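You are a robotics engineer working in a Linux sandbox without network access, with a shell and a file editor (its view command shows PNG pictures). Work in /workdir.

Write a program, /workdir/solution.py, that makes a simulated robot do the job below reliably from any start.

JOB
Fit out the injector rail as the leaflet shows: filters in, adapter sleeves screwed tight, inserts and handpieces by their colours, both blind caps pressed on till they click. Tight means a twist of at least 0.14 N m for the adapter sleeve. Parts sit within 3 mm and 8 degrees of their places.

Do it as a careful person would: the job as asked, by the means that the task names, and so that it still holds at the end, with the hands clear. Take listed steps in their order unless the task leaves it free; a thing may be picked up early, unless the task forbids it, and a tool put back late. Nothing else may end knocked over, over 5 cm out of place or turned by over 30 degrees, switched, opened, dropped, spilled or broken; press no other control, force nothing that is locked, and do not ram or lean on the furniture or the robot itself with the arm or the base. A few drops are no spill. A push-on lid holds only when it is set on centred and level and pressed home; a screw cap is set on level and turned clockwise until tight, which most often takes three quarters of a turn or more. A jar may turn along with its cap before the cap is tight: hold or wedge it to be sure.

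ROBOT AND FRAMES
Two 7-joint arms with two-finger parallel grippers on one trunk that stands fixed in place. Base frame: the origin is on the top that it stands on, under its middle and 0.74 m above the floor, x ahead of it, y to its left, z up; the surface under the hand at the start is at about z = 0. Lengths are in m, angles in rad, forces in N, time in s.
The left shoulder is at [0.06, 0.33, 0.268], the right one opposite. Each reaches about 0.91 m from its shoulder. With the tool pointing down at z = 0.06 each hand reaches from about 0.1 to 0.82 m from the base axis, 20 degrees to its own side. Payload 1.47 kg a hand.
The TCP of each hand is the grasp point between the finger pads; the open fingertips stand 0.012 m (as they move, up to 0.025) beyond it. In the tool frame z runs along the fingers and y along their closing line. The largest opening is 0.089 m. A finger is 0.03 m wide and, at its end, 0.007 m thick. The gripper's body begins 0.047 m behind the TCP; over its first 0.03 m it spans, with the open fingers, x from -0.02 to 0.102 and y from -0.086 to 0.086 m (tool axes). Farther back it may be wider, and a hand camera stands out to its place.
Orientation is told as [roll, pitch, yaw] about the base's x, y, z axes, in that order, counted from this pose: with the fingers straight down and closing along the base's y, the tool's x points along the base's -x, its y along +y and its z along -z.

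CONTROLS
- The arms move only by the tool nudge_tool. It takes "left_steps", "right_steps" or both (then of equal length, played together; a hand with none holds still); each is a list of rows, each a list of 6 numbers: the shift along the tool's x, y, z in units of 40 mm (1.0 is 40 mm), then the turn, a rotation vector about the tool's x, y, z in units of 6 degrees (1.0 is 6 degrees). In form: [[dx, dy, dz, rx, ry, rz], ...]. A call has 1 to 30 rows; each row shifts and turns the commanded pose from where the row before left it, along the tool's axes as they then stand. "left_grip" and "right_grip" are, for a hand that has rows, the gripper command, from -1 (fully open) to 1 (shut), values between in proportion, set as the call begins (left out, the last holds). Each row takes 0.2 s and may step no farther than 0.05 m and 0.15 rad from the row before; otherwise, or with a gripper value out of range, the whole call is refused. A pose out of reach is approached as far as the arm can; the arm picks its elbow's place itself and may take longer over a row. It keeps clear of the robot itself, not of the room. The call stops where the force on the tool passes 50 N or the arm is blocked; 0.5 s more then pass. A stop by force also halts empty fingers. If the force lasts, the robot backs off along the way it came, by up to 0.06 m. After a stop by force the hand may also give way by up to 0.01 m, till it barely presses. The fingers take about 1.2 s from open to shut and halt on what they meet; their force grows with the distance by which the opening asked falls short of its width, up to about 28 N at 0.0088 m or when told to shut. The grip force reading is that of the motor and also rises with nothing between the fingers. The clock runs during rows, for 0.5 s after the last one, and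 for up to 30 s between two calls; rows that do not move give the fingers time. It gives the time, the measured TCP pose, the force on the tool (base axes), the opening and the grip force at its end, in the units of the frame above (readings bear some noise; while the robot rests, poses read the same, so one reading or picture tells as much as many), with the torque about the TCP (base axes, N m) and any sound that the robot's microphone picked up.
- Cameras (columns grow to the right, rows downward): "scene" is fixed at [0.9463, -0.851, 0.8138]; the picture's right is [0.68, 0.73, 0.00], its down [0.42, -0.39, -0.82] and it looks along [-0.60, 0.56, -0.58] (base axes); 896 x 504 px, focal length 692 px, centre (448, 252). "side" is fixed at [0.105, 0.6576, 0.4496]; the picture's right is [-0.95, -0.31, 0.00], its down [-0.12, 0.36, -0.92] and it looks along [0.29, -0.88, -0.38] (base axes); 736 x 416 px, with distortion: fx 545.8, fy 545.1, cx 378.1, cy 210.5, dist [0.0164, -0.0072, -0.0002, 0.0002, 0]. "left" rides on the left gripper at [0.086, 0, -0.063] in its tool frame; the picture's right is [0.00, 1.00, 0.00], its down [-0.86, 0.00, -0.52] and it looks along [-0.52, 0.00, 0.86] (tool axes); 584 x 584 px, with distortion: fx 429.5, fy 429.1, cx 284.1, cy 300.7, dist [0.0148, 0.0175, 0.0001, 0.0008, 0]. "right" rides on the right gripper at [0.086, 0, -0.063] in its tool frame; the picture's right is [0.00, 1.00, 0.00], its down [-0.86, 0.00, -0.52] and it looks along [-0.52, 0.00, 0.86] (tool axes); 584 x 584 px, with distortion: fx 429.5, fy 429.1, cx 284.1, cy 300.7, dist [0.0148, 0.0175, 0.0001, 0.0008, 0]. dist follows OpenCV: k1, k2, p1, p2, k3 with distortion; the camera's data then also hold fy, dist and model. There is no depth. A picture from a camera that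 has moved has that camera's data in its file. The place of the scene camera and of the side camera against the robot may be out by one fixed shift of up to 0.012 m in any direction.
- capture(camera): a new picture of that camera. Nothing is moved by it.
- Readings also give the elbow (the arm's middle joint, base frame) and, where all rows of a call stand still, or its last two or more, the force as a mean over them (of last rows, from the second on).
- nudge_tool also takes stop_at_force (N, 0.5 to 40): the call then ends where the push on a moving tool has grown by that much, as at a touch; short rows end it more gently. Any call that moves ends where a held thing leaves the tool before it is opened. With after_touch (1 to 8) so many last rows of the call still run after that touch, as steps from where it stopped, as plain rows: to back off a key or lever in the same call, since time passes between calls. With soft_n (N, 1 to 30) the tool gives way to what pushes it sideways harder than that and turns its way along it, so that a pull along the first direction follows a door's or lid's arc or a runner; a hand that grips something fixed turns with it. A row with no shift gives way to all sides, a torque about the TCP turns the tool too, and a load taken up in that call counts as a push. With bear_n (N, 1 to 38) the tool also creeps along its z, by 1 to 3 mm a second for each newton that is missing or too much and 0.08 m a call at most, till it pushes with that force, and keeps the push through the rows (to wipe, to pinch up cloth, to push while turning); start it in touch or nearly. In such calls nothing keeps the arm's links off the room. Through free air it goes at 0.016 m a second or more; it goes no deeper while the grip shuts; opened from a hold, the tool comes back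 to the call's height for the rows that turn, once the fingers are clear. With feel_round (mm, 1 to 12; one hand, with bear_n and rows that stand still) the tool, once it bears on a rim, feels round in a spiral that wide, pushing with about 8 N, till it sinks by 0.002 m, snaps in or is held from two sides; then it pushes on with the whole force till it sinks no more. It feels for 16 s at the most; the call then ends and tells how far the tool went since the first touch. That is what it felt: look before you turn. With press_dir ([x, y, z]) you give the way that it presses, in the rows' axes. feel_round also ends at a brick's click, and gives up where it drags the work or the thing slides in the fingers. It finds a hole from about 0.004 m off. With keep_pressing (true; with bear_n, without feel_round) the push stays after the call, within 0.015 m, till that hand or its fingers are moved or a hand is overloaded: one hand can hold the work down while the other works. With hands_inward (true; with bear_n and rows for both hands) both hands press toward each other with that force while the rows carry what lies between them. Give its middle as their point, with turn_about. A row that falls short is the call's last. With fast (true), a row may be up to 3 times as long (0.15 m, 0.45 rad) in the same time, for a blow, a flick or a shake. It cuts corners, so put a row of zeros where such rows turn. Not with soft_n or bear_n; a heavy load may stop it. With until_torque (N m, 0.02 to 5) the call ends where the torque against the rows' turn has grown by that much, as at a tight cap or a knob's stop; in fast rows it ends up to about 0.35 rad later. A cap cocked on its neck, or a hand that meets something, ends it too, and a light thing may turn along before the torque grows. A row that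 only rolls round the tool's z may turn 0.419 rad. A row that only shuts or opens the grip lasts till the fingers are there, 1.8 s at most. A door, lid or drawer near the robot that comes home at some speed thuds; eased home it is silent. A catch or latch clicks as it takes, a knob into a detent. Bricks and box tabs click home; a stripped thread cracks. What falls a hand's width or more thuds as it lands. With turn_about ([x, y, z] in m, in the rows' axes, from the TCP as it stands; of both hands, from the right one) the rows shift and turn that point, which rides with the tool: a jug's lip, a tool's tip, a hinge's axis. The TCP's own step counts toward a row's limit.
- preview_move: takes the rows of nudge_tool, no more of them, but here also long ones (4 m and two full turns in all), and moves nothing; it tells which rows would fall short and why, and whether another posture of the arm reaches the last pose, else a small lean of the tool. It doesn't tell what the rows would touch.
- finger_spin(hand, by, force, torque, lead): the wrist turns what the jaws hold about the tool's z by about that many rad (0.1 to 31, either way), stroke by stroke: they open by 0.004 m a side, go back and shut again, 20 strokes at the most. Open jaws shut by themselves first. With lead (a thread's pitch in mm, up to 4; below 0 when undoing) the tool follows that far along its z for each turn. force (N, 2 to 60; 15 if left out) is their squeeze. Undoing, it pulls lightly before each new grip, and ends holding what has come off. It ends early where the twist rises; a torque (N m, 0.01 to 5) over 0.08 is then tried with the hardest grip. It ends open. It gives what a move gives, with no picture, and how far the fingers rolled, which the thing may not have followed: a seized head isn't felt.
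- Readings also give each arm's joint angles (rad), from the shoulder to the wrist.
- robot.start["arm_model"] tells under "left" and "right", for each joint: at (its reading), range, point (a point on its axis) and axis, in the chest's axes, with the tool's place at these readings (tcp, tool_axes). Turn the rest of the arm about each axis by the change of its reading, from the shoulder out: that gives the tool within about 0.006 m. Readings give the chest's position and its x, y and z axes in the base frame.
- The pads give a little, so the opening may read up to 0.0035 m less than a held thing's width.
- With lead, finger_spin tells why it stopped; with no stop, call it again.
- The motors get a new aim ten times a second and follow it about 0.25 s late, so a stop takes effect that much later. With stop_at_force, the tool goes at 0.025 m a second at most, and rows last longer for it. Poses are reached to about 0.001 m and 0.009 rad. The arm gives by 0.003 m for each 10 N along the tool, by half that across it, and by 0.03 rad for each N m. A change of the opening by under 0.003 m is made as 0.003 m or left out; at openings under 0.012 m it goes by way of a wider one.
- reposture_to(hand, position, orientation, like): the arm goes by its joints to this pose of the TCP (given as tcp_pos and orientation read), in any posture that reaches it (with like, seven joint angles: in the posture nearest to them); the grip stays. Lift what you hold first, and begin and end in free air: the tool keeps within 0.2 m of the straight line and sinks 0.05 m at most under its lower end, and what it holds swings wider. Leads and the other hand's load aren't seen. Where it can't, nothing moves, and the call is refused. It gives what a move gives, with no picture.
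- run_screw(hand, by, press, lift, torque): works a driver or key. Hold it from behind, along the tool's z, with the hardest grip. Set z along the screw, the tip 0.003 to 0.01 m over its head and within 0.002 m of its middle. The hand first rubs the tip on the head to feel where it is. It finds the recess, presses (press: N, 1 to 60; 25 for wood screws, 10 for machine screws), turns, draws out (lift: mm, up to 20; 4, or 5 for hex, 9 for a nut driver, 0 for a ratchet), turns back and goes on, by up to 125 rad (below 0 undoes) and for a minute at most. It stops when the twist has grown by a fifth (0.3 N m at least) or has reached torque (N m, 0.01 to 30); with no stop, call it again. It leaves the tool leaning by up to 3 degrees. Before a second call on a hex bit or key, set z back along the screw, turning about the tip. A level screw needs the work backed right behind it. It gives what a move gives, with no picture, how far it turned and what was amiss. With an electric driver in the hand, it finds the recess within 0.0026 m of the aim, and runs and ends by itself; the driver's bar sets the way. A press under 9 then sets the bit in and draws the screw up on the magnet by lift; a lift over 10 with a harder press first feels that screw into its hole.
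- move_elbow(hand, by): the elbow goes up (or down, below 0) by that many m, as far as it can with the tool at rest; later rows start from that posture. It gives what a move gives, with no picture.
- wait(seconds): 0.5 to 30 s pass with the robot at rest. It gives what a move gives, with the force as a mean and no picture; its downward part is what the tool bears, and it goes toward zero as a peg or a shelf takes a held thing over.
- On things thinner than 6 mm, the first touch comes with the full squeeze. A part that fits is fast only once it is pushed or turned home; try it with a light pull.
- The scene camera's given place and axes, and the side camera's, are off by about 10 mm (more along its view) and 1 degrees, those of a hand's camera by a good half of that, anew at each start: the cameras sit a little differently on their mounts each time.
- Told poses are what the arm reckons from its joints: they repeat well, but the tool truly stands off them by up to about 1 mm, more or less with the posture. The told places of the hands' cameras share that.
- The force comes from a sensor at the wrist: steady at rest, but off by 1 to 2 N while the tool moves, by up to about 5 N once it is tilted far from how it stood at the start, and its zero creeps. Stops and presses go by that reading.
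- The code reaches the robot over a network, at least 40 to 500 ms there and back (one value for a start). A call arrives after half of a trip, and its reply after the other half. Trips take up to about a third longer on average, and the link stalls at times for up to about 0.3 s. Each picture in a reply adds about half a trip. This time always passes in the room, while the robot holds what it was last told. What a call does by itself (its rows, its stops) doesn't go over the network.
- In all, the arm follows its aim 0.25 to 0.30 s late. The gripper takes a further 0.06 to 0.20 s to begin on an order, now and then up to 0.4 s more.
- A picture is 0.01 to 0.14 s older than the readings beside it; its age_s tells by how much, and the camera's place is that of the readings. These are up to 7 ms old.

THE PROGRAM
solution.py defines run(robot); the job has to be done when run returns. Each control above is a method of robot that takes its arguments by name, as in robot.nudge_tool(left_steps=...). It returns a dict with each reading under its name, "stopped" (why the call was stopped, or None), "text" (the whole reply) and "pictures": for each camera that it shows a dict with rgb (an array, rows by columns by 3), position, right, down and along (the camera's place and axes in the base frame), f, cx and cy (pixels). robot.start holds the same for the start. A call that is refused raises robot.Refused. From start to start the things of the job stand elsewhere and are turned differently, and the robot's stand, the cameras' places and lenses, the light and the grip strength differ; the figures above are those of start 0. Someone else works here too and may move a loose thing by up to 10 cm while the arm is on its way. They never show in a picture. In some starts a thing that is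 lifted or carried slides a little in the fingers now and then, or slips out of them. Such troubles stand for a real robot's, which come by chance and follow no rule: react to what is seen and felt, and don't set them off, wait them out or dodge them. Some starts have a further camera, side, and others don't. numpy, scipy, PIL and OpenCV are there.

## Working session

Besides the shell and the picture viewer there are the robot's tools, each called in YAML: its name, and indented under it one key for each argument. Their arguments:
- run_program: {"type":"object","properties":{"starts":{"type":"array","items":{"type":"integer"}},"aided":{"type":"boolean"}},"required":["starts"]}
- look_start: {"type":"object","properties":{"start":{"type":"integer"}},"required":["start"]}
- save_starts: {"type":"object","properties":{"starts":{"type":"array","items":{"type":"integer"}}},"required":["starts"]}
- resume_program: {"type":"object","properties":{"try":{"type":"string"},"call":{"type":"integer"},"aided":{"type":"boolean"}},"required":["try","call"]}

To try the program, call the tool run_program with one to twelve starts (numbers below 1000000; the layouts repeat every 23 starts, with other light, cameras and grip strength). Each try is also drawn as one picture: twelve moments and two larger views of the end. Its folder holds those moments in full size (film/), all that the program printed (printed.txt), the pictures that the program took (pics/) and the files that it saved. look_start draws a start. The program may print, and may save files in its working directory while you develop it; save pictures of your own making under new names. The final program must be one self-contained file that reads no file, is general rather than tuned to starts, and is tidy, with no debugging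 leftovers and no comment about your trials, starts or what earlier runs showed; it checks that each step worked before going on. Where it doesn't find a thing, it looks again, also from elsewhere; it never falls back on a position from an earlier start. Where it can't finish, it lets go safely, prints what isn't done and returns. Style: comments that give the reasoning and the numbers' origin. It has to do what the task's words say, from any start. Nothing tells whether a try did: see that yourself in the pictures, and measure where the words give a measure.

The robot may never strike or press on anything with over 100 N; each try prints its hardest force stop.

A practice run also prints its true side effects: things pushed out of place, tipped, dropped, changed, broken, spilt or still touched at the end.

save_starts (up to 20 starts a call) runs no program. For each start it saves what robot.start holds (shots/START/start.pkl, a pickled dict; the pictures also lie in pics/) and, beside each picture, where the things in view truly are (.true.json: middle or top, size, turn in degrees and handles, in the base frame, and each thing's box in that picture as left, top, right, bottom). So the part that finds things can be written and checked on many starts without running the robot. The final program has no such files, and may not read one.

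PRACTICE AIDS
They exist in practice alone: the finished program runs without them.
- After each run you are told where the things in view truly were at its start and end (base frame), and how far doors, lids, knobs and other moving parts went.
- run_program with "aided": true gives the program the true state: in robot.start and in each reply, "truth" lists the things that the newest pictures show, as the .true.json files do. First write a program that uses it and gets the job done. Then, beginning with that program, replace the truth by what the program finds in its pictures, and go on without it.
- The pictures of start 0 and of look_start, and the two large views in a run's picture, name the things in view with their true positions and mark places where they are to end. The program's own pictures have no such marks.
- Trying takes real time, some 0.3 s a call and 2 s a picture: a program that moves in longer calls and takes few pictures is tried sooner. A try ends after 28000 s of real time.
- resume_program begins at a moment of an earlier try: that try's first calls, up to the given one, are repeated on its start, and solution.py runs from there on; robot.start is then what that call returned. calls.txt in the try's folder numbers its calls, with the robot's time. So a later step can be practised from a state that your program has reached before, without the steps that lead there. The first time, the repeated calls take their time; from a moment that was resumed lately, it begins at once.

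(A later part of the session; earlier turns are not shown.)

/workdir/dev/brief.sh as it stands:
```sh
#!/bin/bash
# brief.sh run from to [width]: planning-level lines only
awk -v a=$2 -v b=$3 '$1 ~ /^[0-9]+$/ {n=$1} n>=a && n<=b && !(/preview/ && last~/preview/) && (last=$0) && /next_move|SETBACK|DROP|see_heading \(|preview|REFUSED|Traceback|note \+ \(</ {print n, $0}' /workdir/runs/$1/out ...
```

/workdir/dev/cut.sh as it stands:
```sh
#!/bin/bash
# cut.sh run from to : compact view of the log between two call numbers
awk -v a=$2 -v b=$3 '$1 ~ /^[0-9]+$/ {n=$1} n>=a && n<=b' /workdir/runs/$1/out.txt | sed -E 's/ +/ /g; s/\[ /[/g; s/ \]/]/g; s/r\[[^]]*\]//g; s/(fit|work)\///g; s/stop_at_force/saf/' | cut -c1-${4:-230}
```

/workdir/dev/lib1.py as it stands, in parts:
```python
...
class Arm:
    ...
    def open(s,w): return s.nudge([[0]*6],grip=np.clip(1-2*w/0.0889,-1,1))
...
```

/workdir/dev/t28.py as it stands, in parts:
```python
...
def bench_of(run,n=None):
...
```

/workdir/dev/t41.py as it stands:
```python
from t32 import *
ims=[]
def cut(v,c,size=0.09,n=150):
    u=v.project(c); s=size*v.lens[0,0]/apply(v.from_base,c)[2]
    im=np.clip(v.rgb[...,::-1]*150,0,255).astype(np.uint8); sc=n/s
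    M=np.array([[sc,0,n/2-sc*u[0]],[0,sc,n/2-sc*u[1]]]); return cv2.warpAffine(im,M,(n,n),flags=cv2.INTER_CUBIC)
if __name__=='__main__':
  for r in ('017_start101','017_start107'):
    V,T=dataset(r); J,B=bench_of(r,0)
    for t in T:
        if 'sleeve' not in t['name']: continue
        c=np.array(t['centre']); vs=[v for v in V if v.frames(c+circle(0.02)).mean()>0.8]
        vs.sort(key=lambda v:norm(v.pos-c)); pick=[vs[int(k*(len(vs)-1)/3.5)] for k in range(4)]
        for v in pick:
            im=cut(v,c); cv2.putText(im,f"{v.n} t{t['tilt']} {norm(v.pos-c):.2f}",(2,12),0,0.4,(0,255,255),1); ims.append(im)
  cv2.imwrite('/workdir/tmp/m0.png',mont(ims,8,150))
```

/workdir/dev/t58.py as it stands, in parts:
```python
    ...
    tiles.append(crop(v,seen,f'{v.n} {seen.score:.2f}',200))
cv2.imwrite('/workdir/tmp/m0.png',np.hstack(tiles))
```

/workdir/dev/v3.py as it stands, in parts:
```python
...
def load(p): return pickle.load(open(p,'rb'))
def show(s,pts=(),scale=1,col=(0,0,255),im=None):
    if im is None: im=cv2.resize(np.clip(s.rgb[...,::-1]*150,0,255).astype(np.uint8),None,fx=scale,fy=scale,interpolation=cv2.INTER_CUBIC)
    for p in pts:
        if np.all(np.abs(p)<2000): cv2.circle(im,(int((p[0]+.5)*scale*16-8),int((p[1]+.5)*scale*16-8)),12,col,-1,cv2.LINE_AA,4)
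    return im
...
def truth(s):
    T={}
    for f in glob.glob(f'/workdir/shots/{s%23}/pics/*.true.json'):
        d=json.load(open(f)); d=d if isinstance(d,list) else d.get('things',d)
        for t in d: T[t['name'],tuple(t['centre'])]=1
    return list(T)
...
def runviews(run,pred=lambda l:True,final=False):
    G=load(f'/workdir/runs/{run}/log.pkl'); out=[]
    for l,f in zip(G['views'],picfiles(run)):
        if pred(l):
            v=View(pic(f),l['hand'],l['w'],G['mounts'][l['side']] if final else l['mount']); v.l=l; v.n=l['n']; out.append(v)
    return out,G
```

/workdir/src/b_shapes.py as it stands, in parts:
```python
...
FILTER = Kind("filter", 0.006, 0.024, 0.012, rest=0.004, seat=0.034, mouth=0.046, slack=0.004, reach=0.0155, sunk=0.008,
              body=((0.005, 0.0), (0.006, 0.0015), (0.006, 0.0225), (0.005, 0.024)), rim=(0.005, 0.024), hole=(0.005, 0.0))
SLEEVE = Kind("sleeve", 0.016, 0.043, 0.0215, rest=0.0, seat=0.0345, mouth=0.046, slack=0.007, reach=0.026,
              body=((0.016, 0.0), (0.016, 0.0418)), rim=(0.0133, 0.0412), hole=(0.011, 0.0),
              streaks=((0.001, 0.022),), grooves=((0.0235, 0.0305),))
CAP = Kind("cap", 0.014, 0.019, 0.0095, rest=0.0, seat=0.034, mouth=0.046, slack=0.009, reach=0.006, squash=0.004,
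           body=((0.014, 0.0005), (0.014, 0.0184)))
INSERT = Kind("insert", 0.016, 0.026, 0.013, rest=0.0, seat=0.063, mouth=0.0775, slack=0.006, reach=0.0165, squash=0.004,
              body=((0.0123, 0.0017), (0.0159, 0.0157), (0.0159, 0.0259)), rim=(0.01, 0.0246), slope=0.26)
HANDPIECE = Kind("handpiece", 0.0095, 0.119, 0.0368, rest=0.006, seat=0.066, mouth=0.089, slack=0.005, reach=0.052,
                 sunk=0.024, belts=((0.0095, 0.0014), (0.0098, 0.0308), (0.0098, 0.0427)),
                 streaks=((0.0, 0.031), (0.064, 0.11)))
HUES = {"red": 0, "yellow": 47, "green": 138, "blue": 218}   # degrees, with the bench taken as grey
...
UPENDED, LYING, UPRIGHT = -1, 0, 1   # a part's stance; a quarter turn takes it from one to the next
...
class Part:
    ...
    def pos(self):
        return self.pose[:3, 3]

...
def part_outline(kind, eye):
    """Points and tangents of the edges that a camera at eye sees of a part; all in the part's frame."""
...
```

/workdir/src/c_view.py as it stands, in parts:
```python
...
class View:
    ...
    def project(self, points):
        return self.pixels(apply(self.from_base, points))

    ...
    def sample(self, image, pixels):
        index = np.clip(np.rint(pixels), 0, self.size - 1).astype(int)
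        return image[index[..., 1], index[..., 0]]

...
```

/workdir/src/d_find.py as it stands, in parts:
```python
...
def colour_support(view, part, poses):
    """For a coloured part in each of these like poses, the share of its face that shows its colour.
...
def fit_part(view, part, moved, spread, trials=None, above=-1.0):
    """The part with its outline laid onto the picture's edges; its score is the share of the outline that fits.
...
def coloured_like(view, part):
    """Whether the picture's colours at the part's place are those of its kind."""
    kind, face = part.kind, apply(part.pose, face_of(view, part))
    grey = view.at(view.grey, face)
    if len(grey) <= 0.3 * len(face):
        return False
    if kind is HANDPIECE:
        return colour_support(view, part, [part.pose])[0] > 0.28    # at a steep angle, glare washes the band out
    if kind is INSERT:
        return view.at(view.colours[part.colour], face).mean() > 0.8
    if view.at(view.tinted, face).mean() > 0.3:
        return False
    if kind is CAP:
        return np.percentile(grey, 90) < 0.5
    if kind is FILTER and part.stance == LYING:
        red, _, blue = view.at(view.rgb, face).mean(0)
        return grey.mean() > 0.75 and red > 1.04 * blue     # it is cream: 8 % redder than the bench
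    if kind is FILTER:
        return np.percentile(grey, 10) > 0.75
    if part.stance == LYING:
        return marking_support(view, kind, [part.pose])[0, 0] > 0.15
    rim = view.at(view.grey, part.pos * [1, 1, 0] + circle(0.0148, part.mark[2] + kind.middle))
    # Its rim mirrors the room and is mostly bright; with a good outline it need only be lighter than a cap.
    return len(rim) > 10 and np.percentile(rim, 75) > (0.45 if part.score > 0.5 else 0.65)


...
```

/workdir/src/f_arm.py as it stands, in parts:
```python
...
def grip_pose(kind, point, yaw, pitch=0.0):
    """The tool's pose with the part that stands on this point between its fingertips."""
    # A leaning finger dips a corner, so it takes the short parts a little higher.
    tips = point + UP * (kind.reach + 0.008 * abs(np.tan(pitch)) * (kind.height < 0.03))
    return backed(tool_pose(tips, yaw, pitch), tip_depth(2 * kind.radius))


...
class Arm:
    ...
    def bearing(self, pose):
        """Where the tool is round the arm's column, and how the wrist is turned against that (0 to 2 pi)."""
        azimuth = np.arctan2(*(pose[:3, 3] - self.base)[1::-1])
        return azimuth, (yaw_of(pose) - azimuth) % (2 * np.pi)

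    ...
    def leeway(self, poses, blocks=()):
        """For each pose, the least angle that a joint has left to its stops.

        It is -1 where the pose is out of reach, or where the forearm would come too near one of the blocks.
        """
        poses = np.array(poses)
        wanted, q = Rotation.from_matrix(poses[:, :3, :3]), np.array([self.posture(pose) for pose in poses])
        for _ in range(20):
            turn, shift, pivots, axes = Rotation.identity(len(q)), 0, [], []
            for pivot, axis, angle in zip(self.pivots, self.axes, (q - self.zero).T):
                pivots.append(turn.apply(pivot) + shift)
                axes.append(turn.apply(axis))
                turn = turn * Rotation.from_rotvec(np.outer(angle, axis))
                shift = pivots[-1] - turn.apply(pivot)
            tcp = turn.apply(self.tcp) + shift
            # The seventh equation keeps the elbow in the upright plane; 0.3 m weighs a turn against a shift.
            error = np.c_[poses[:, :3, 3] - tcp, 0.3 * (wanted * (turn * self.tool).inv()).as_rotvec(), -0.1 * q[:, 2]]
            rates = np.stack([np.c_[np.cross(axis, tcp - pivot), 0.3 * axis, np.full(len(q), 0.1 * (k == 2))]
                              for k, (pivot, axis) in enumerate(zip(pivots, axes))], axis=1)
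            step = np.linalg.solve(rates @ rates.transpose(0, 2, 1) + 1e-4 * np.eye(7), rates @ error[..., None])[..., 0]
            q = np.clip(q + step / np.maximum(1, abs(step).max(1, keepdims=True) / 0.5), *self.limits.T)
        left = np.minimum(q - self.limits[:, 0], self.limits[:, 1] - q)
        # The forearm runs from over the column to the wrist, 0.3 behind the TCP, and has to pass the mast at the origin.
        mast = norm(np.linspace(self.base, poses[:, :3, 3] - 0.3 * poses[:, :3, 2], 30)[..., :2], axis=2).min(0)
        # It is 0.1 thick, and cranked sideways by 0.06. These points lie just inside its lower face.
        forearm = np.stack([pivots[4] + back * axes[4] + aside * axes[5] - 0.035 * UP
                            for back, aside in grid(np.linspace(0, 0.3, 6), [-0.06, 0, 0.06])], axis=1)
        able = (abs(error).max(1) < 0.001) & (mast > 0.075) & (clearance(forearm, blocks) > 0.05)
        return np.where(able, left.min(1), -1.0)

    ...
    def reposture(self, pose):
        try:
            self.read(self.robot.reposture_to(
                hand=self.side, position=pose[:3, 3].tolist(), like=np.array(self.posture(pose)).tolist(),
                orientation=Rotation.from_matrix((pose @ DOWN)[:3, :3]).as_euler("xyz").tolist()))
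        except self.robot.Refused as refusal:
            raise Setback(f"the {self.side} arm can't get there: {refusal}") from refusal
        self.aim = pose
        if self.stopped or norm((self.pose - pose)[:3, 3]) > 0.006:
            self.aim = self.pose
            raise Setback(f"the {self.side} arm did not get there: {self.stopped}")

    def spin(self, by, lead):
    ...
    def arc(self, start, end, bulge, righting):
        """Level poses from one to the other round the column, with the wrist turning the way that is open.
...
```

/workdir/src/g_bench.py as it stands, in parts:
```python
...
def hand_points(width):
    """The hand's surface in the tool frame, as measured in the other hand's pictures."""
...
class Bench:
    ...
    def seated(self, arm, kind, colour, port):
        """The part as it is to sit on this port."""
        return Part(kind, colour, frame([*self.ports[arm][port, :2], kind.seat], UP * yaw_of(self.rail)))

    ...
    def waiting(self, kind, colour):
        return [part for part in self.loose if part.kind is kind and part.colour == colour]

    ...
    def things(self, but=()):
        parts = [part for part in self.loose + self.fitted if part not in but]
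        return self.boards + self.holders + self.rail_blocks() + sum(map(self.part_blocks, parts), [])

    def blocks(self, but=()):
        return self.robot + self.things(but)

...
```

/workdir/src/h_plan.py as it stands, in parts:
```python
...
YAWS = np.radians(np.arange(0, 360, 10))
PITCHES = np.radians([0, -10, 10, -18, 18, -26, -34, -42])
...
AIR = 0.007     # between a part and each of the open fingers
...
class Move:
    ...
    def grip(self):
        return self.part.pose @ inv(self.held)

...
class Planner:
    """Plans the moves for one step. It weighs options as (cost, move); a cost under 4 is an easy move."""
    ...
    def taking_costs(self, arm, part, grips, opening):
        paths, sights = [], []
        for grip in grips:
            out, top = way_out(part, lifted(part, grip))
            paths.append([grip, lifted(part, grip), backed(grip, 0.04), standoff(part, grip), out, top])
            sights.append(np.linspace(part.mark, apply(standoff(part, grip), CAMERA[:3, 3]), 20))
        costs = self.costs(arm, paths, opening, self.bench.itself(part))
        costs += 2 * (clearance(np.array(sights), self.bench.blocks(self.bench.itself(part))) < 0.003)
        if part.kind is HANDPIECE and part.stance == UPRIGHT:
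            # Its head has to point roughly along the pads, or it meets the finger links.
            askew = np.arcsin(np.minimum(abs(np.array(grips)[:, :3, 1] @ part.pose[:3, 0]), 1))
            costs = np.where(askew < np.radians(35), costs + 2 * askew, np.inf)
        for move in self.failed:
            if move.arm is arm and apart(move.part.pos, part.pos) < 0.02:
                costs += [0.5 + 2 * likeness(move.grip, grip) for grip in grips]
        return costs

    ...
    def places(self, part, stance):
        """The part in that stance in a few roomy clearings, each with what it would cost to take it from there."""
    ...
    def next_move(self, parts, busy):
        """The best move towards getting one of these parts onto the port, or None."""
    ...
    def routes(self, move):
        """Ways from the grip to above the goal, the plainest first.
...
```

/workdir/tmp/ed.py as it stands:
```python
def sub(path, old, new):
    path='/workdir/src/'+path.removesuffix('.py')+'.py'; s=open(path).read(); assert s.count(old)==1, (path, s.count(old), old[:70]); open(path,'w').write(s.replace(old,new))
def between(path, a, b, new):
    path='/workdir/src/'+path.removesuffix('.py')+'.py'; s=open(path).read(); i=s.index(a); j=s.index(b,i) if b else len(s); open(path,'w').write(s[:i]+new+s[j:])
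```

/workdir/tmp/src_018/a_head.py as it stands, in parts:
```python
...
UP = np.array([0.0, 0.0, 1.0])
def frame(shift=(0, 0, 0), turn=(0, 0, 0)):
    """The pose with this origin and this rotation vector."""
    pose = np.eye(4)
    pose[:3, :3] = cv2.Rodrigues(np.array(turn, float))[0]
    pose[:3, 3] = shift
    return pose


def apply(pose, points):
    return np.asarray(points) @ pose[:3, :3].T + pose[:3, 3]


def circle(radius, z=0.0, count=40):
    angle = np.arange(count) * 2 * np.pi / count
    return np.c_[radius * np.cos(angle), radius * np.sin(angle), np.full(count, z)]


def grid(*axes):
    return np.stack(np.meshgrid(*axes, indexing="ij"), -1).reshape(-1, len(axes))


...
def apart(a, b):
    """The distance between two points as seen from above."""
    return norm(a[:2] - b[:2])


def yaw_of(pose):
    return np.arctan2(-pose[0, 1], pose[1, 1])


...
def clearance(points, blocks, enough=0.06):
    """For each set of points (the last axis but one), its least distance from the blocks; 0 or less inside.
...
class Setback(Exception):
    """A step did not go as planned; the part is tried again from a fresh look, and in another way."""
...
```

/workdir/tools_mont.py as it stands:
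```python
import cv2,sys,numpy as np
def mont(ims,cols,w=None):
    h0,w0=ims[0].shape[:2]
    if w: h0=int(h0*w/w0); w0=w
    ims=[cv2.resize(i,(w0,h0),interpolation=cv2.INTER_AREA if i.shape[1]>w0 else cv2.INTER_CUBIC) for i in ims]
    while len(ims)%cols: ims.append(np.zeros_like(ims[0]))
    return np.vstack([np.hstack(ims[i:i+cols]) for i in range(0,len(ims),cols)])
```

```bash
cd /workdir; dev/brief.sh 022_start108 330 600 260 | head -60
```

```text
335 Move(left <red insert [0.300 -0.401 0.] 0.94> y110p18r0 -> <red insert [0.265 -0.050 0.063]> y110p18r0 w 0.032) 0.4s
337 337 reposture_to transfer/take/bring/reposture REFUSED it found no way there; nothing moved
337 take SETBACK the left arm can't get there: it found no way there; nothing moved
337 Move(left <red insert [0.300 -0.401 0.] 0.94> y100p18r0 -> <red insert [0.265 -0.050 0.063]> y40p18r0 w 0.032) 1.8s
338 338 reposture_to transfer/take/bring/reposture REFUSED it found no way there; nothing moved
338 take SETBACK the left arm can't get there: it found no way there; nothing moved
338 Move(right <red insert [0.300 -0.401 0.] 0.94> y80p-42r-0 -> <red insert [0.265 -0.050 0.063]> y-40p-42r-0 w 0.032) 2.0s
369 Move(right <blue insert [0.188 -0.405 0.] 0.99> y80p-26r0 -> <blue insert [0.265 -0.110 0.063]> y100p-26r0 w 0.032) 1.7s
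399 next_move ( (<green insert [0.228 -0.327 0.] 0.95>) right) -> None 1.4s
434 next_move ( (<green insert [0.228 -0.327 0.] 0.95>) right) -> None 1.4s
434 Move(left <yellow insert [0.320 -0.340 0.] 0.98> y-30p-18r0 -> <yellow insert [0.264 -0.230 0.063]> y-110p-18r0 w 0.032) 1.6s
438 438 preview left hand would fall short: row 1, 2, 3, 4, 5, 6 (row 1: the arm would meet the other arm; short by 0.051 m and 0.0 rad; another posture of the arm reaches the last pose)
440 take SETBACK the left arm can't reach all of the way
440 Move(left <yellow insert [0.320 -0.340 0.] 0.98> y130p18r-0 -> <yellow insert [0.264 -0.230 0.063]> y130p18r-0 w 0.032) 1.7s
468 next_move ( (<green insert [0.228 -0.327 0.] 0.95>) left) -> None 1.4s
503 next_move ( (<green insert [0.228 -0.327 0.] 0.95>) right) -> None 1.4s
503 Move(right <red handpiece [0.384 -0.3906] 0.74 h-0 t90> y180p-18r0 -> <red handpiece [0.265 -0.050 0.066] h60 t90> y-120p-18r0 w 0.019) 1.9s
520 Move(right <blue handpiece [0.385 -0.4936] 0.81 h-0 t90> y150p0r0 -> <blue handpiece [0.265 -0.110 0.066] h-0 t90> y150p0r0 w 0.019) 0.3s
542 Move(right <yellow handpiece [0.385 -0.4446] 0.93 h-0 t90> y180p0r0 -> <yellow handpiece [0.265 -0.230 0.066] h-0 t90> y180p0r0 w 0.019) 0.1s
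```

```bash
cd /workdir; dev/brief.sh 022_start137 330 600 240 | head -50; dev/cut.sh 022_start137 530 600 200
```

```text
330 note + (<yellow insert [-0.086 0.011 0.] 0.99>) - () 2.5s
356 Move(left <green insert [0.061 -0.114 0.] 0.98> y145p-10r0 -> <green insert [0.208 0.116 0.063]> y85p-10r0 w 0.032) 2.3s
358 358 reposture_to transfer/take/bring/reposture REFUSED it found no way there; nothing moved
358 take SETBACK the left arm can't get there: it found no way there; nothing moved
358 Move(left <green insert [0.061 -0.114 0.] 0.98> y-35p10r-0 -> <green insert [0.208 0.116 0.063]> y-115p10r-0 w 0.032) 2.4s
359 359 reposture_to transfer/take/bring/reposture REFUSED it found no way there; nothing moved
359 take SETBACK the left arm can't get there: it found no way there; nothing moved
359 Move(right <green insert [0.061 -0.114 0.] 0.98> y5p-26r0 -> <green insert [0.209 0.116 0.063]> y-155p-26r0 w 0.032) 2.6s
385 Move(left <yellow insert [-0.086 0.011 0.] 0.99> y-55p-42r0 -> <yellow insert [0.166 0.074 0.063]> y105p-42r0 w 0.032) 4.0s
401 set_in SETBACK it does not go in
403 transfer SETBACK it slipped out of the fingers
420 Move(left <red handpiece [0.137 -0.1216] 0.90 h-45 t90> y135p-18r-0 -> <red handpiece [0.294 0.200 0.066] h-45 t90> y135p-18r-0 w 0.019) 2.0s
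424 424 preview left hand would fall short: row 1, 2, 3, 4, 5 (row 1: the arm would meet the other arm; short by 0.048 m and 0.0 rad; another posture of the arm reaches the last pose)
429 take SETBACK the left arm can't reach all of the way
429 Move(left <red handpiece [0.137 -0.1216] 0.90 h-45 t90> y165p0r0 -> <red handpiece [0.294 0.200 0.066] h-45 t90> y165p0r0 w 0.019) 2.1s
446 Move(right <blue handpiece [0.064 -0.1946] 0.74 h-45 t90> y-35p-26r0 -> <blue handpiece [0.386 0.095 0.] h-0 t90> y10p-26r0 w 0.019) 2.2s
463 Move(left <blue handpiece [0.386 0.095 0.] h-0 t90> y150p0r0 -> <blue handpiece [0.250 0.159 0.066] h-45 t90> y105p0r0 w 0.019) 0.6s
482 Move(left <green handpiece [0.174 -0.0846] 0.76 h-45 t90> y105p0r0 -> <green handpiece [0.208 0.116 0.066] h-45 t90> y105p0r0 w 0.019) 0.4s
500 Move(left <yellow handpiece [0.101 -0.1586] 0.93 h-45 t90> y115p0r0 -> <yellow handpiece [0.166 0.074 0.066] h-45 t90> y115p0r0 w 0.019) 0.6s
502 502 reposture_to transfer/take/bring/reposture REFUSED it found no way there; nothing moved
502 take SETBACK the left arm can't get there: it found no way there; nothing moved
502 Move(left <yellow handpiece [0.101 -0.1586] 0.93 h-45 t90> y-15p0r0 -> <yellow handpiece [0.166 0.074 0.066] h-45 t90> y-15p0r0 w 0.019) 0.8s
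503 503 reposture_to transfer/take/bring/reposture REFUSED it found no way there; nothing moved
503 take SETBACK the left arm can't get there: it found no way there; nothing moved
503 Move(right <yellow handpiece [0.101 -0.1586] 0.93 h-45 t90> y-35p-10r0 -> <yellow handpiece [0.166 0.074 0.066] h-45 t90> y-35p-10r0 w 0.019) 2.3s
511 take SETBACK it does not lie as it seemed to from afar
511 Move(right <yellow handpiece [0.102 -0.1596] 0.88 h-45 t90> y-45p-10r-0 -> <yellow handpiece [0.166 0.074 0.066] h-45 t90> y-45p-10r-0 w 0.019) 0.8s
543 543 reposture_to work/finish/park/reposture REFUSED it found no way there; nothing moved
530 1373s r transfer/set_in/press {'bear_n': 8, 'feel_round': 4} [0.1621 0.0792 0.1429] w 0.0169 28.0 F [0.2 -0.4 1.4] q7 -0.8 stopped in row 6 (right hand): it sank and bears again, or is held from t
 set_in -> None 0.5s
 transfer -> None 2.6s
531 1375s r attempt/fasten/press {'bear_n': 12} [0.1622 0.0795 0.1429] w 0.0169 28.2 F [-0.6 -4.9 11.7] q7 -0.8 
532 1377s r attempt/fasten/let_go/open_to {'right_grip': 0.26} [0.1621 0.0792 0.1429] w 0.0328 0.0 F [-0.1 0.1 0.9] q7 -0.8 
533 1379s r attempt/fasten/let_go [0.1486 0.0923 0.2358] w 0.0328 0.0 F [0. 0.3 0.7] q7 -0.9 
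534 look r pose-aim [-0.1 -0. -0.5] [-0. 1. -2.]
 locate (view <yellow handpiece [0.1667 0.075 0.066] 0.00 h-45 t90> 0.0040) -> <yellow handpiece [0.1656 0.0748 0.066] 0.89 h-45 t90> 0.0s
 sits ( handpiece yellow 4) -> True 0.1s
 fit ( handpiece yellow 4) -> None 8.9s
535 1380s r look_from/bring/rise [0.1494 0.092 0.264] w 0.0328 0.0 F [-0.1 0.2 0.6] q7 -0.9 
536 1382s r finish/look_from/bring/reposture [0.1798 0.1976 0.3418] w 0.0328 0.1 F [0.5 0.4 0.2] q7 -1.2 
537 1384s r finish/look_from/open_to {'right_grip': -1.0} [0.1796 0.1974 0.3417] w 0.0889 0.1 F [0.3 0.2 0.4] q7 -1.2 
538 look r pose-aim [0.4 -0. 0.5] [2. -1. -3.]
539 look r pose-aim [0.3 0. 0.5] [2. -1. -3.]
 locate (view <red handpiece [0.294 0.2016 0.066] 0.00 h-45 t90> 0.0040) -> <red handpiece [0.2942 0.2016 0.066] 0.90 h-45 t90> 0.0s
 sits ( handpiece red 1) -> True 0.1s
540 look r pose-aim [0.3 0. 0.5] [2. -1. -3.]
 locate (view <blue handpiece [0.2516 0.1591 0.066] 0.00 h-45 t90> 0.0040) -> <blue handpiece [0.2515 0.1598 0.066] 0.84 h-45 t90> 0.0s
 sits ( handpiece blue 2) -> True 0.1s
541 look r pose-aim [0.3 -0. 0.5] [2. -1. -3.]
 locate (view <green handpiece [0.2093 0.1163 0.066] 0.00 h-45 t90> 0.0040) -> <green handpiece [0.2092 0.1178 0.066] 0.70 h-45 t90> 0.0s
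 sits ( handpiece green 3) -> True 0.1s
542 look r pose-aim [0.3 0. 0.5] [2. -1. -3.]
 locate (view <yellow handpiece [0.1667 0.075 0.066] 0.00 h-45 t90> 0.0040) -> <yellow handpiece [0.1662 0.0749 0.066] 0.95 h-45 t90> 0.0s
 sits ( handpiece yellow 4) -> True 0.1s
543 reposture_to finish/park/reposture REFUSED it found no way there; nothing moved
loose ()
```

```bash
cd /workdir/dev; cat > t60.py <<'E'
from t28 import *
r='022_start108'; J,B=bench_of(r,12)
print([(str(p),p.pos.round(3)) for p in B.loose]); print(B.rail[:3,3], len(B.clearings), len(B.fitted))
P=Planner(J.arms,B,3); part=B.waiting(INSERT,'green')[0]
for arm in J.arms:
  for pitch in PITCHES:
    grips=[grip_pose(INSERT,part.pos,yaw,pitch) for yaw in YAWS]
    op=2*INSERT.radius+2*AIR
    lee=arm.leeway(grips); lee2=arm.leeway(grips,B.things([part]))
    room=clearance(np.array([apply(g,hand_points(op)) for g in grips]),B.blocks([part]),0.012)
    c=P.taking_costs(arm,part,grips,op)
    print(arm.side,round(np.degrees(pitch)),(lee>0.02).sum(),(lee2>0.02).sum(),'room',room.max().round(4),((room>0.0005)&(lee>0.02)).sum(),np.isfinite(c).sum())
print(len(P.places(part,UPRIGHT)))
E
python3 t60.py; ls ../runs/022_start108/film | head -20
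```

```text
[('red handpiece', array([ 0.385, -0.39 ,  0.006])), ('yellow insert', array([ 0.321, -0.34 ,  0.   ])), ('green insert', array([ 0.229, -0.328,  0.   ])), ('green handpiece', array([ 0.385, -0.338,  0.006])), ('yellow handpiece', array([ 0.386, -0.444,  0.006])), ('blue handpiece', array([ 0.385, -0.494,  0.006]))]
[ 0.2649 -0.1404  0.    ] 103 12
left 0 30 30 room 0.0053 4 0
left -10 22 22 room 0.004 3 0
left 10 26 26 room 0.004 3 0
left -18 18 18 room 0.0033 2 0
left 18 22 22 room 0.0033 2 0
left -26 15 15 room 0.0007 1 0
left -34 14 14 room 0.0026 1 0
left -42 10 10 room 0.0027 0 0
right 0 0 0 room 0.0053 0 0
right -10 5 0 room 0.004 2 0
right 10 0 0 room 0.004 0 0
right -18 15 0 room 0.0033 2 0
right 18 4 0 room 0.0033 0 0
right -26 18 0 room 0.0007 1 0
right -34 21 0 room 0.0026 1 0
right -42 23 2 room 0.0027 0 0
36
00_0s.png
01_38s.png
02_80s.png
03_139s.png
04_199s.png
05_320s.png
06_451s.png
07_705s.png
08_986s.png
09_1224s.png
10_1432s.png
11_1609s.png
```

```bash
cd /workdir/dev; cat > t61.py <<'E'
from t28 import *
r='022_start108'; J,B=bench_of(r,12)
part=B.waiting(INSERT,'green')[0]; arm=J.arms[1]
import builtins
_c=clearance; LAST={}
def clearance(points,blocks,enough=0.06):
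    LAST['p']=points; return _c(points,blocks,enough)
import v3; v3.clearance=clearance
op=2*INSERT.radius+2*AIR
for pitch in PITCHES[[1,3,5]]:
    grips=[grip_pose(INSERT,part.pos,yaw,pitch) for yaw in YAWS]
    room=_c(np.array([apply(g,hand_points(op)) for g in grips]),B.blocks([part]),0.012)
    lee=arm.leeway(grips); F=LAST['p']
    for k in np.where((room>0.0005)&(lee>0.02))[0]:
        th=B.things([part]); d=[float(_c(F[k],[b],0.1)) for b in th]; j=int(np.argmin(d))
        print(round(np.degrees(pitch)),round(np.degrees(YAWS[k])),'room',room[k].round(4),'lee',lee[k].round(2),'wrist',F[k][1].round(3),'elbow',F[k][-2].round(3),'block',j,inv(th[j][0])[:3,3].round(3),th[j][1].round(3),round(d[j],3))
print(inv(B.boards[0][0]).round(3),B.boards[0][1])
print(arm.pivots.round(3),arm.axes.round(2),arm.tcp)
E
python3 t61.py
```

```text
-10 190 room 0.0018 lee 0.03 wrist [ 0.2   -0.324  0.263] elbow [ 0.362 -0.318  0.01 ] block 4 [ 0.385 -0.364  0.015] [0.052 0.023 0.015] 0.0
-10 200 room 0.004 lee 0.03 wrist [ 0.199 -0.321  0.263] elbow [ 0.361 -0.31   0.011] block 4 [ 0.385 -0.364  0.015] [0.052 0.023 0.015] 0.0
-18 200 room 0.0033 lee 0.16 wrist [ 0.236 -0.312  0.265] elbow [ 0.384 -0.297  0.004] block 4 [ 0.385 -0.364  0.015] [0.052 0.023 0.015] 0.0
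-18 210 room 0.001 lee 0.14 wrist [ 0.231 -0.304  0.265] elbow [ 0.378 -0.283  0.004] block 4 [ 0.385 -0.364  0.015] [0.052 0.023 0.015] 0.0
-26 210 room 0.0007 lee 0.26 wrist [ 0.266 -0.29   0.262] elbow [ 0.402 -0.263 -0.004] block 21 [ 0.377 -0.338  0.1  ] [0.008 0.    0.024] 0.002
[[ 0.866  0.029  0.499  0.542]
 [-0.025  1.    -0.015 -0.025]
 [-0.499  0.     0.867  0.106]
 [ 0.     0.     0.     1.   ]] [0.05   0.2382 0.16  ]
[[ 0.06  -0.33   0.268]
 [ 0.06  -0.33   0.268]
 [-0.016 -0.196  0.517]
 [ 0.029 -0.211  0.539]
 [ 0.34  -0.373  0.538]
 [ 0.34  -0.373  0.538]
 [ 0.405 -0.413  0.441]] [[ 0.    0.    1.  ]
 [ 0.87  0.49  0.  ]
 [-0.26  0.46  0.85]
 [ 0.44  0.84 -0.32]
 [ 0.83 -0.51 -0.21]
 [ 0.53  0.85  0.  ]
 [ 0.    0.   -1.  ]] [ 0.4051 -0.4128  0.2911]
```

View /workdir/runs/022_start108/film/09_1224s.png

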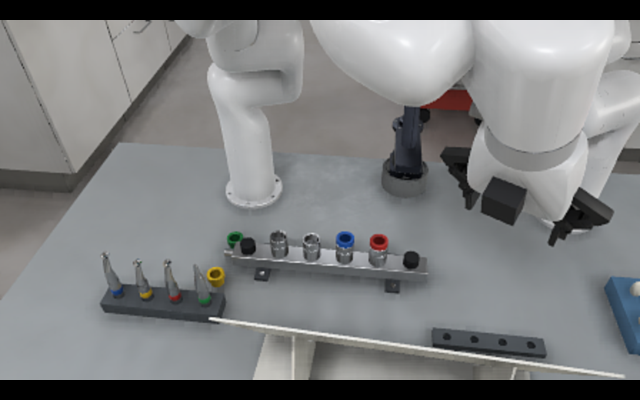

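```bash
cd /workdir/dev; cat > t62.py <<'E'
from t28 import *
J,B=bench_of('022_start108',12)
for arm in J.arms: print(arm.side,arm.pivots.round(3),arm.axes.round(2),arm.tcp, arm.axes[4]@(arm.pivots[3]-arm.pivots[4]),arm.axes[5]@(arm.pivots[3]-arm.pivots[4]),np.cross(arm.axes[4],arm.axes[5])@(arm.pivots[3]-arm.pivots[4]))
E
python3 t62.py
```

```text
left [[ 0.06   0.33   0.268]
 [ 0.06   0.33   0.268]
 [ 0.072  0.318  0.561]
 [ 0.107  0.279  0.558]
 [ 0.339  0.016  0.581]
 [ 0.339  0.016  0.581]
 [ 0.389 -0.04   0.484]] [[ 0.    0.   -1.  ]
 [ 0.68  0.73  0.  ]
 [-0.04  0.04 -1.  ]
 [ 0.75  0.66 -0.01]
 [-0.65  0.74  0.16]
 [ 0.75  0.66 -0.  ]
 [ 0.   -0.    1.  ]] [ 0.3893 -0.0405  0.3341] 0.3424596566419809 -0.00044580372287394575 0.07742303176085515
right [[ 0.06  -0.33   0.268]
 [ 0.06  -0.33   0.268]
 [-0.016 -0.196  0.517]
 [ 0.029 -0.211  0.539]
 [ 0.34  -0.373  0.538]
 [ 0.34  -0.373  0.538]
 [ 0.405 -0.413  0.441]] [[ 0.    0.    1.  ]
 [ 0.87  0.49  0.  ]
 [-0.26  0.46  0.85]
 [ 0.44  0.84 -0.32]
 [ 0.83 -0.51 -0.21]
 [ 0.53  0.85  0.  ]
 [ 0.    0.   -1.  ]] [ 0.4051 -0.4128  0.2911] -0.3425066595745973 -0.025477117510070774 -0.0731689293962701
```

```bash
cd /workdir/tmp; python3 - <<'E'
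from ed import *
sub('f_arm',"pivots[4] + back * axes[4] + aside","pivots[4] + self.sign * back * axes[4] + aside")
sub('f_arm','''        except self.robot.Refused as refusal:
            raise Setback(f"the {self.side} arm can't get there: {refusal}") from refusal
''','''        except self.robot.Refused as refusal:
            if abs(self.bearing(pose)[0] - self.bearing(self.pose)[0]) < 1:
                raise Setback(f"the {self.side} arm can't get there: {refusal}") from refusal
            # A wide swing bulges by more than the 0.2 that reposture_to allows, so it is made in two halves.
            self.reposture(self.arc(self.pose, pose, 0, 1)[9])
            self.reposture(pose)
''')
E
cd ../dev; grep -l "Planner" *.py; python3 - <<'E'
import json,glob
for s in (16,22):
  T={}
  for f in glob.glob(f'/workdir/shots/{s}/pics/*.true.json'):
    d=json.load(open(f)); d=d if isinstance(d,list) else d.get('things',d)
    for t in d: T[t['name'],tuple(t['centre'])]=t
  for k,t in T.items(): print(s,k,t.get('size'),t.get('turn',t.get('turn_deg')))
  print(t.keys())
E
```

```text
t48.py
t60.py
tail.py
16 ('ceramic filter', (0.395, 0.201, 0.016)) [0.012, 0.012, 0.024] None
16 ('red insert', (0.301, -0.4, 0.013)) [0.032, 0.032, 0.026] None
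16 ('red-banded handpiece', (0.382, -0.389, 0.063)) [0.025, 0.019, 0.113] None
16 ('ceramic filter', (0.395, 0.157, 0.016)) [0.012, 0.012, 0.024] None
16 ('blue insert', (0.187, -0.403, 0.013)) [0.032, 0.032, 0.026] None
16 ('blue-banded handpiece', (0.382, -0.493, 0.066)) [0.025, 0.019, 0.119] None
16 ('ceramic filter', (0.395, 0.113, 0.016)) [0.012, 0.012, 0.024] None
16 ('green insert', (0.229, -0.327, 0.013)) [0.032, 0.032, 0.026] None
16 ('green-banded handpiece', (0.385, -0.337, 0.066)) [0.019, 0.019, 0.119] None
16 ('ceramic filter', (0.395, 0.069, 0.016)) [0.012, 0.012, 0.024] None
16 ('yellow insert', (0.321, -0.339, 0.013)) [0.032, 0.032, 0.026] None
16 ('yellow-banded handpiece', (0.382, -0.441, 0.06)) [0.025, 0.019, 0.107] None
16 ('adapter sleeve', (0.363, -0.005, 0.022)) [0.032, 0.032, 0.043] None
16 ('adapter sleeve', (0.227, 0.051, 0.022)) [0.032, 0.032, 0.043] None
16 ('adapter sleeve', (0.305, 0.106, 0.022)) [0.032, 0.032, 0.043] None
16 ('adapter sleeve', (0.29, 0.199, 0.022)) [0.032, 0.032, 0.043] None
dict_keys(['name', 'centre', 'size', 'yaw', 'tilt', 'foot_top_z', 'box'])
22 ('ceramic filter', (0.563, 0.287, 0.016)) [0.012, 0.012, 0.024] None
22 ('red insert', (0.126, -0.045, 0.013)) [0.032, 0.032, 0.026] None
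22 ('red-banded handpiece', (0.136, -0.121, 0.063)) [0.025, 0.019, 0.113] None
22 ('ceramic filter', (0.532, 0.256, 0.016)) [0.012, 0.012, 0.024] None
22 ('blue insert', (0.039, 0.08, 0.013)) [0.032, 0.032, 0.026] None
22 ('blue-banded handpiece', (0.063, -0.194, 0.066)) [0.025, 0.019, 0.119] None
22 ('ceramic filter', (0.501, 0.225, 0.016)) [0.012, 0.012, 0.024] None
22 ('green insert', (0.062, -0.117, 0.013)) [0.032, 0.032, 0.026] None
22 ('green-banded handpiece', (0.175, -0.086, 0.066)) [0.019, 0.019, 0.119] None
22 ('ceramic filter', (0.47, 0.194, 0.016)) [0.012, 0.012, 0.024] None
22 ('yellow insert', (-0.088, 0.01, 0.013)) [0.032, 0.032, 0.026] None
22 ('yellow-banded handpiece', (0.1, -0.158, 0.06)) [0.025, 0.019, 0.107] None
22 ('adapter sleeve', (0.349, 0.39, 0.022)) [0.032, 0.032, 0.043] None
22 ('adapter sleeve', (0.421, 0.403, 0.022)) [0.032, 0.032, 0.043] None
22 ('adapter sleeve', (0.301, 0.321, 0.022)) [0.032, 0.032, 0.043] None
22 ('adapter sleeve', (0.406, 0.304, 0.022)) [0.032, 0.032, 0.043] None
dict_keys(['name', 'centre', 'size', 'yaw', 'tilt', 'foot_top_z', 'box'])
```

```bash
cd /workdir/dev; cat > t63.py <<'E'
# offline planner over all layouts (truth places); optional random shoves
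from t28 import *
def play(s,rng=None):
    J,B=bench_of('022_start137' if s==22 else '022_start108',0)
    R=B.rail; caps=[p for p in B.loose if p.kind is CAP]; B.loose=[]
    for name,c in truth(s):
        kind=FILTER if 'filter' in name else SLEEVE if 'sleeve' in name else INSERT if 'insert' in name else HANDPIECE if 'handp' in name else None
        if kind is None: continue
        col=next((k for k in HUES if name.startswith(k)),'')
        pos=np.array([c[0],c[1],kind.rest])
        if kind is HANDPIECE and col!='green': pos+=R[:3,0]*0.003
        B.loose.append(Part(kind,col,frame(pos,UP*yaw_of(R))))
    B.clearings={c for c in B.clearings if all(apart(np.array(c),p.pos)>0.05 for p in B.loose)}
    mid=list(enumerate(['red','blue','green','yellow'],1))
    steps=[(k,'',p) for k in (FILTER,SLEEVE) for p,_ in mid]+[(CAP,'',0),(CAP,'',5)]+[(k,c,p) for k in (INSERT,HANDPIECE) for p,c in mid]
    out=[]; arm=J.arms[0]
    for kind,col,port in steps:
        if kind is not CAP:
            P=Planner(J.arms,B,port); txt=''
            for _ in range(6):
                m=P.next_move(B.waiting(kind,col),arm)
                if m is None: txt+='NONE'; break
                if next(P.routes(m),None) is None: txt+='noroute,'; P.failed.append(m); continue
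                arm=m.arm; B.loose.remove(m.part); p=round(np.degrees(np.arcsin(m.grip[2,0])))
                if m.port is None: B.loose.append(m.target); P.detours+=1; txt+=f'shift{p},'; continue
                if abs(p)>20: txt+=f'p{p}'
                if kind is HANDPIECE and abs(np.sin((m.target.heading-yaw_of(R))/2))>0.01: txt+='TURNED'
                break
            if txt: out.append(f'{col[:1]}{kind.name[0]}:{txt}')
        B.fitted.append(B.seated(arm,kind,col,port))
    print(s,' '.join(out),flush=True)
if __name__=='__main__':
    for s in map(int,sys.argv[1:]): play(s)
E
export OMP_NUM_THREADS=1 OPENBLAS_NUM_THREADS=1; (python3 t63.py $(seq 0 11) > ../tmp/a.txt 2>&1 &  python3 t63.py $(seq 12 22) > ../tmp/b.txt 2>&1; wait); cat ../tmp/a.txt ../tmp/b.txt
```

```text
0 ri:p-26
1 
2 
3 
4 
5 yi:p-26
6 
7 
8 
9 bi:p-26
10 
11 ri:p-26
12 
13 yi:p-26
14 
15 
16 
17 
18 
19 
20 
21 yi:p-26
22 yi:p-42 bh:shift-26,
```

```bash
cd /workdir; for r in 022_start108 022_start109 022_start110 022_start137; do echo == $r; grep -n -B9 -A0 "take SETBACK \(it is not\|it does not lie\)" runs/$r/out.txt | grep "next_move\|locate\|SETBACK\|look [lr]" | sed -E 's/ +/ /g; s/\[ /[/g; s/ \]/]/g; s/next_move.*-> Move/Move/; s/ pose-aim.*//' | cut -c1-190; done
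```

```text
== 022_start108
378-266 look l
382-270 look l
383- locate (view <cap [0.3236 -0.1923 0.] 1.00> 0.0080) -> None 0.0s
385: take SETBACK it is not where it was
== 022_start109
273-194 look l
277-198 look l
278- locate (view <sleeve [0.1479 0.0767 0.] 0.58> 0.0080) -> None 0.0s
280: take SETBACK it is not where it was
415-292 look l
419-296 look l
420- locate (view <cap [0.303 -0.0853 0.] 0.98> 0.0080) -> None 0.0s
422: take SETBACK it is not where it was
762-528 look l
766-532 look l
767- locate (view <green handpiece [0.3844 -0.3366 0.006] 0.69 h-0 t90> 0.0080) -> None 0.0s
769: take SETBACK it is not where it was
847-588 look l
851-592 look l
852- locate (view <green handpiece [0.3844 -0.1403 0.] 0.00 h40 t90> 0.0140) -> None 0.1s
854: take SETBACK it is not where it was
== 022_start110
389-275 look l
393-279 look l
394- locate (view <cap [0.3106 -0.0831 0.] 1.00> 0.0080) -> None 0.0s
396: take SETBACK it is not where it was
488-343 look l
492-347 look l
493- locate (view <red insert [0.231 -0.3436 0.] 0.47> 0.0080) -> <red insert [0.2313 -0.3372 0.] 0.83> 0.0s
495: take SETBACK it does not lie as it seemed to from afar
803-550 look l
807-554 look l
808- locate (view <green handpiece [0.3852 -0.3352 0.006] 0.64 h0 t90> 0.0080) -> None 0.0s
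810: take SETBACK it is not where it was
== 022_start137
214-150 look l
218-154 look l
219- locate (view <sleeve [0.4199 0.404 0.] 0.77> 0.0080) -> None 0.0s
221: take SETBACK it is not where it was
753-506 look r
757-510 look r
758- locate (view <yellow handpiece [0.1011 -0.1582 0.006] 0.93 h-45 t90> 0.0080) -> <yellow handpiece [0.1022 -0.1597 0.006] 0.88 h-45 t90> 0.0s
760: take SETBACK it does not lie as it seemed to from afar
```

```bash
cd /workdir/dev; cat > t64.py <<'E'
from t28 import *
tiles=[]
for r,n,kind,col,pos in (('022_start108',270,CAP,'',[0.3236,-0.1923,0]),('022_start109',296,CAP,'',[0.303,-0.0853,0]),('022_start110',279,CAP,'',[0.3106,-0.0831,0]),('022_start109',198,SLEEVE,'',[0.1479,0.0767,0]),
    ('022_start137',154,SLEEVE,'',[0.4199,0.404,0]),('022_start109',532,HANDPIECE,'green',[0.3844,-0.3366,0.006]),('022_start109',592,HANDPIECE,'green',[0.3844,-0.1403,0]),('022_start110',554,HANDPIECE,'green',[0.3852,-0.3352,0.006])):
    V,G=runviews(r,lambda l:l['n']==n); v=V[0]; p=Part(kind,col,frame(pos))
    span=np.linspace(-.008,.008,17)
    s=fit_part(v,p,lambda x: frame([*x,0])@p.pose,[.01,.01],grid(span,span),kind.sunk if pos[2]>0 else -1)
    print(r,n,round(s.score,2),(s.pos-p.pos)[:2].round(4),coloured_like(v,s), colour_support(v,s,[s.pose]) if col else '')
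    pts,_=part_outline(kind,apply(inv(s.pose),v.pos)); im=show(v,v.project(apply(s.pose,pts)))
    im=cv2.resize(im,(400,400),interpolation=cv2.INTER_AREA); cv2.putText(im,f'{r} {n}',(2,12),0,0.4,(0,255,255),1); tiles.append(im)
cv2.imwrite('/workdir/tmp/m0.png',np.vstack([np.hstack(tiles[:4]),np.hstack(tiles[4:])]))
E
python3 t64.py
```

```text
022_start108 270 1.0 [-0.0006  0.001 ] False 
022_start109 296 0.56 [ 0.0003 -0.0011] False 
022_start110 279 0.81 [0.0001 0.0004] False 
022_start109 198 0.04 [-0.0022  0.0073] True 
022_start137 154 0.0 [0. 0.] True 
022_start109 532 0.86 [ 0.001  -0.0005] False [0.]
022_start109 592 0.56 [ 0.0009 -0.0008] True [0.4]
022_start110 554 0.88 [-0.0001 -0.0008] False [0.]
```

View /workdir/tmp/m0.png

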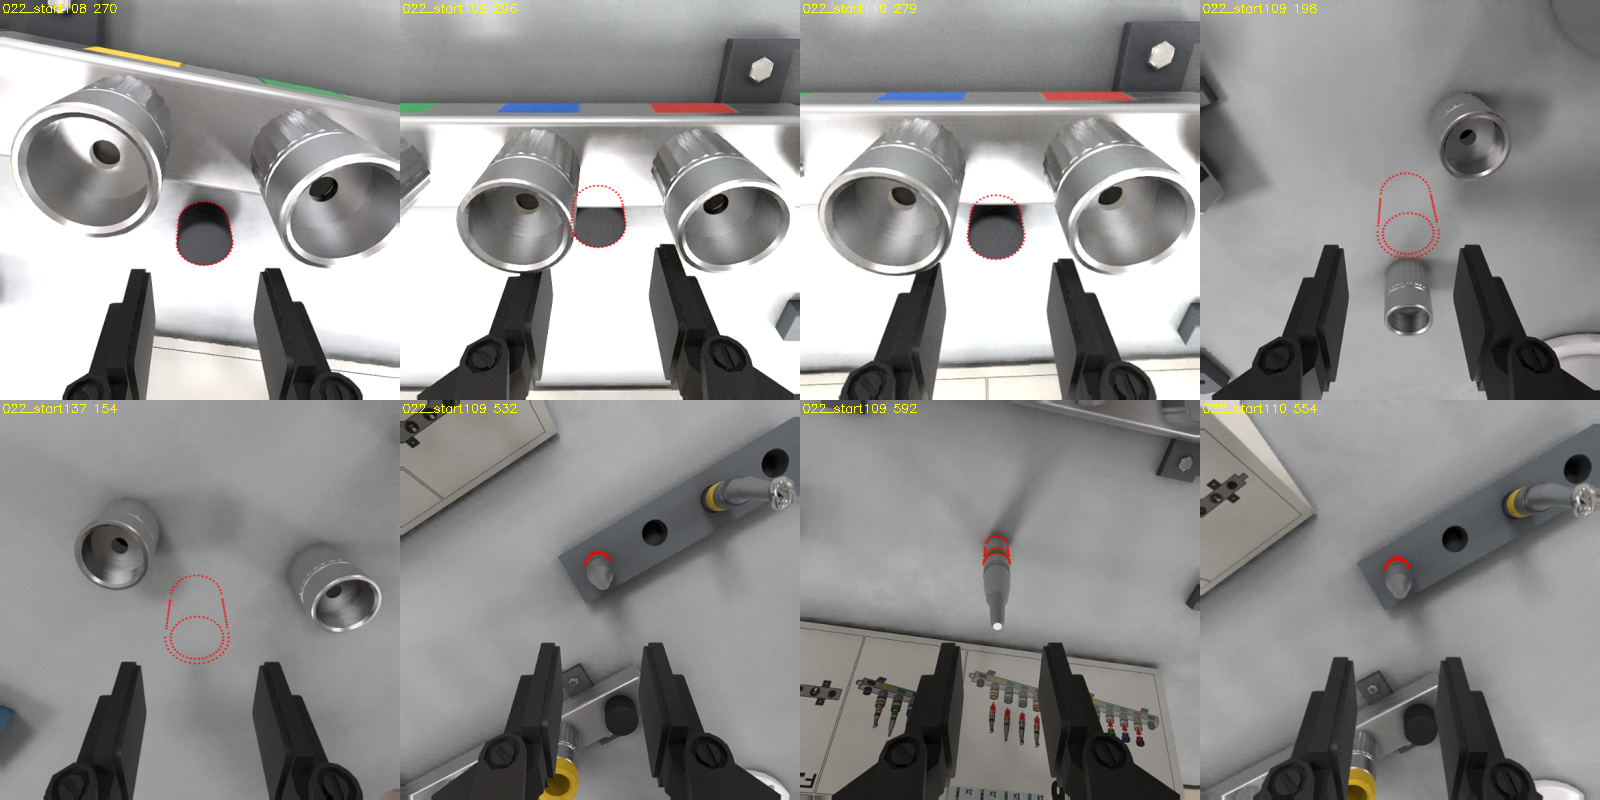

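```bash
cd /workdir/tmp; python3 - <<'E'
from ed import *
sub('d_find','''    if kind is CAP:
        return np.percentile(grey, 90) < 0.5
''','''    if kind is CAP:     # where the rail's shade fills the picture, all else comes out brighter
        round_it = view.sample(view.grey, view.project(part.mark + circle(0.024)))
        return np.percentile(grey, 90) < 0.5 * max(1, np.percentile(round_it, 60))
''')
sub('h_plan','''            costs = np.where(askew < np.radians(35), costs + 2 * askew, np.inf)
''','''            costs = np.where(askew < np.radians(35), costs + 2 * askew, np.inf)
            # From nearly straight above, its body hides its band.
            costs += [3 * (apart(sight[0], sight[-1]) < 0.3 * norm(sight[0] - sight[-1])) for sight in sights]
''')
E
cd ../dev; python3 t64.py | head -3; cd ..; dev/brief.sh 022_start109 520 683 230 | head -20; cat dev/t43.py | head -30
```

```text
022_start108 270 1.0 [-0.0006  0.001 ] True 
022_start109 296 0.56 [ 0.0003 -0.0011] True 
022_start110 279 0.81 [0.0001 0.0004] True 
524 Move(left <green handpiece [0.384 -0.3366] 0.69 h-0 t90> y150p18r0 -> <green handpiece [0.384 -0.140 0.] h-0 t90> y150p18r0 w 0.019) 1.4s
533 take SETBACK it is not where it was
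543 note + (<green handpiece [0.385 -0.3366] 0.79 h-0 t90>) - () 1.8s
569 Move(left <green handpiece [0.385 -0.3366] 0.79 h-0 t90> y-30p-18r0 -> <green handpiece [0.384 -0.140 0.] h40 t90> y10p-18r0 w 0.019) 1.4s
585 Move(left <green handpiece [0.384 -0.140 0.] h40 t90> y10p0r0 -> <green handpiece [0.264 -0.169 0.066] h-0 t90> y-30p0r0 w 0.019) 0.4s
593 take SETBACK it is not where it was
602 note + (<green handpiece [0.385 -0.140 0.] 0.88 h-0 t90>) - () 1.6s
632 see_heading ( <green handpiece [0.386 -0.141 0.] 0.88 h-12 t90>) -> None 0.6s
632 Move(left <green handpiece [0.386 -0.141 0.] 0.88 h-12 t90> y138p0r0 -> <green handpiece [0.264 -0.169 0.066] h-0 t90> y150p0r0 w 0.019) 0.6s
655 Move(right <yellow handpiece [0.384 -0.4416] 0.93 h-0 t90> y160p-10r0 -> <yellow handpiece [0.265 -0.230 0.066] h-0 t90> y160p-10r0 w 0.019) 0.2s
from t41 import *
K={'filter':FILTER,'sleeve':SLEEVE,'insert':INSERT,'cap':CAP}
CAPS={'017_start101':[([0.350,-0.262,0.01],180),([0.425,-0.06,0.014],90)],'017_start107':[([0.349,-0.022,0.01],180),([0.427,-0.281,0.01],180)]}
def bench2(r):
    J,B=bench_of(r,0); B.loose=[p for p in B.loose if p.kind is HANDPIECE]; return J,B
if __name__=='__main__':
 for name in sys.argv[1:]:
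  kind=K[name]
  for r in ('017_start101','017_start107'):
    V,T=dataset(r,lambda l:l['hand'][2,3]>0.25); J,B=bench2(r); T=[t for t in T if name in t['name']] or [dict(centre=c,tilt=t) for c,t in CAPS[r]]; V=V[:8]+V[8::3]
    res={i:[] for i in range(len(T))}; fp=[]; t0=time.time()
    for v in V:
        B.screened(v,B.loose); fixed=B.robot+B.holders+B.rail_blocks()
        F=[p for c in (HUES if kind is INSERT else ['']) for p in find_fallen(v,kind,c) if clearance(p.mark[None],fixed)>kind.radius-0.005]
        for i,t in enumerate(T):
            c=np.array(t['centre']); m=[p for p in F if apart(p.mark,c)<0.013]; F=[p for p in F if p not in m]
            if m: res[i].append('+'.join(f'{"ULI"[1-p.stance]}{np.degrees(p.heading)*(p.stance==0):.0f}/{apart(p.mark,c)*1e3:.0f}/{p.score:.1f}' for p in m))
            elif v.frames(c+circle(0.025)).all() and apart(v.pos,c)<0.23: res[i].append(f'MISS{v.n}'+('' if v.shows(c+circle(0.02)).all() else 's'))
        fp+=[f'{v.n}:{"ULI"[1-p.stance]}{p.mark[:2].round(2)}{p.score:.2f}' for p in F]
    for i,t in enumerate(T): print(name,t['centre'],t['tilt'],' '.join(res[i]))
    print('FP',len(fp),' '.join(fp[:14]),f'{(time.time()-t0)/len(V):.1f}s')
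```

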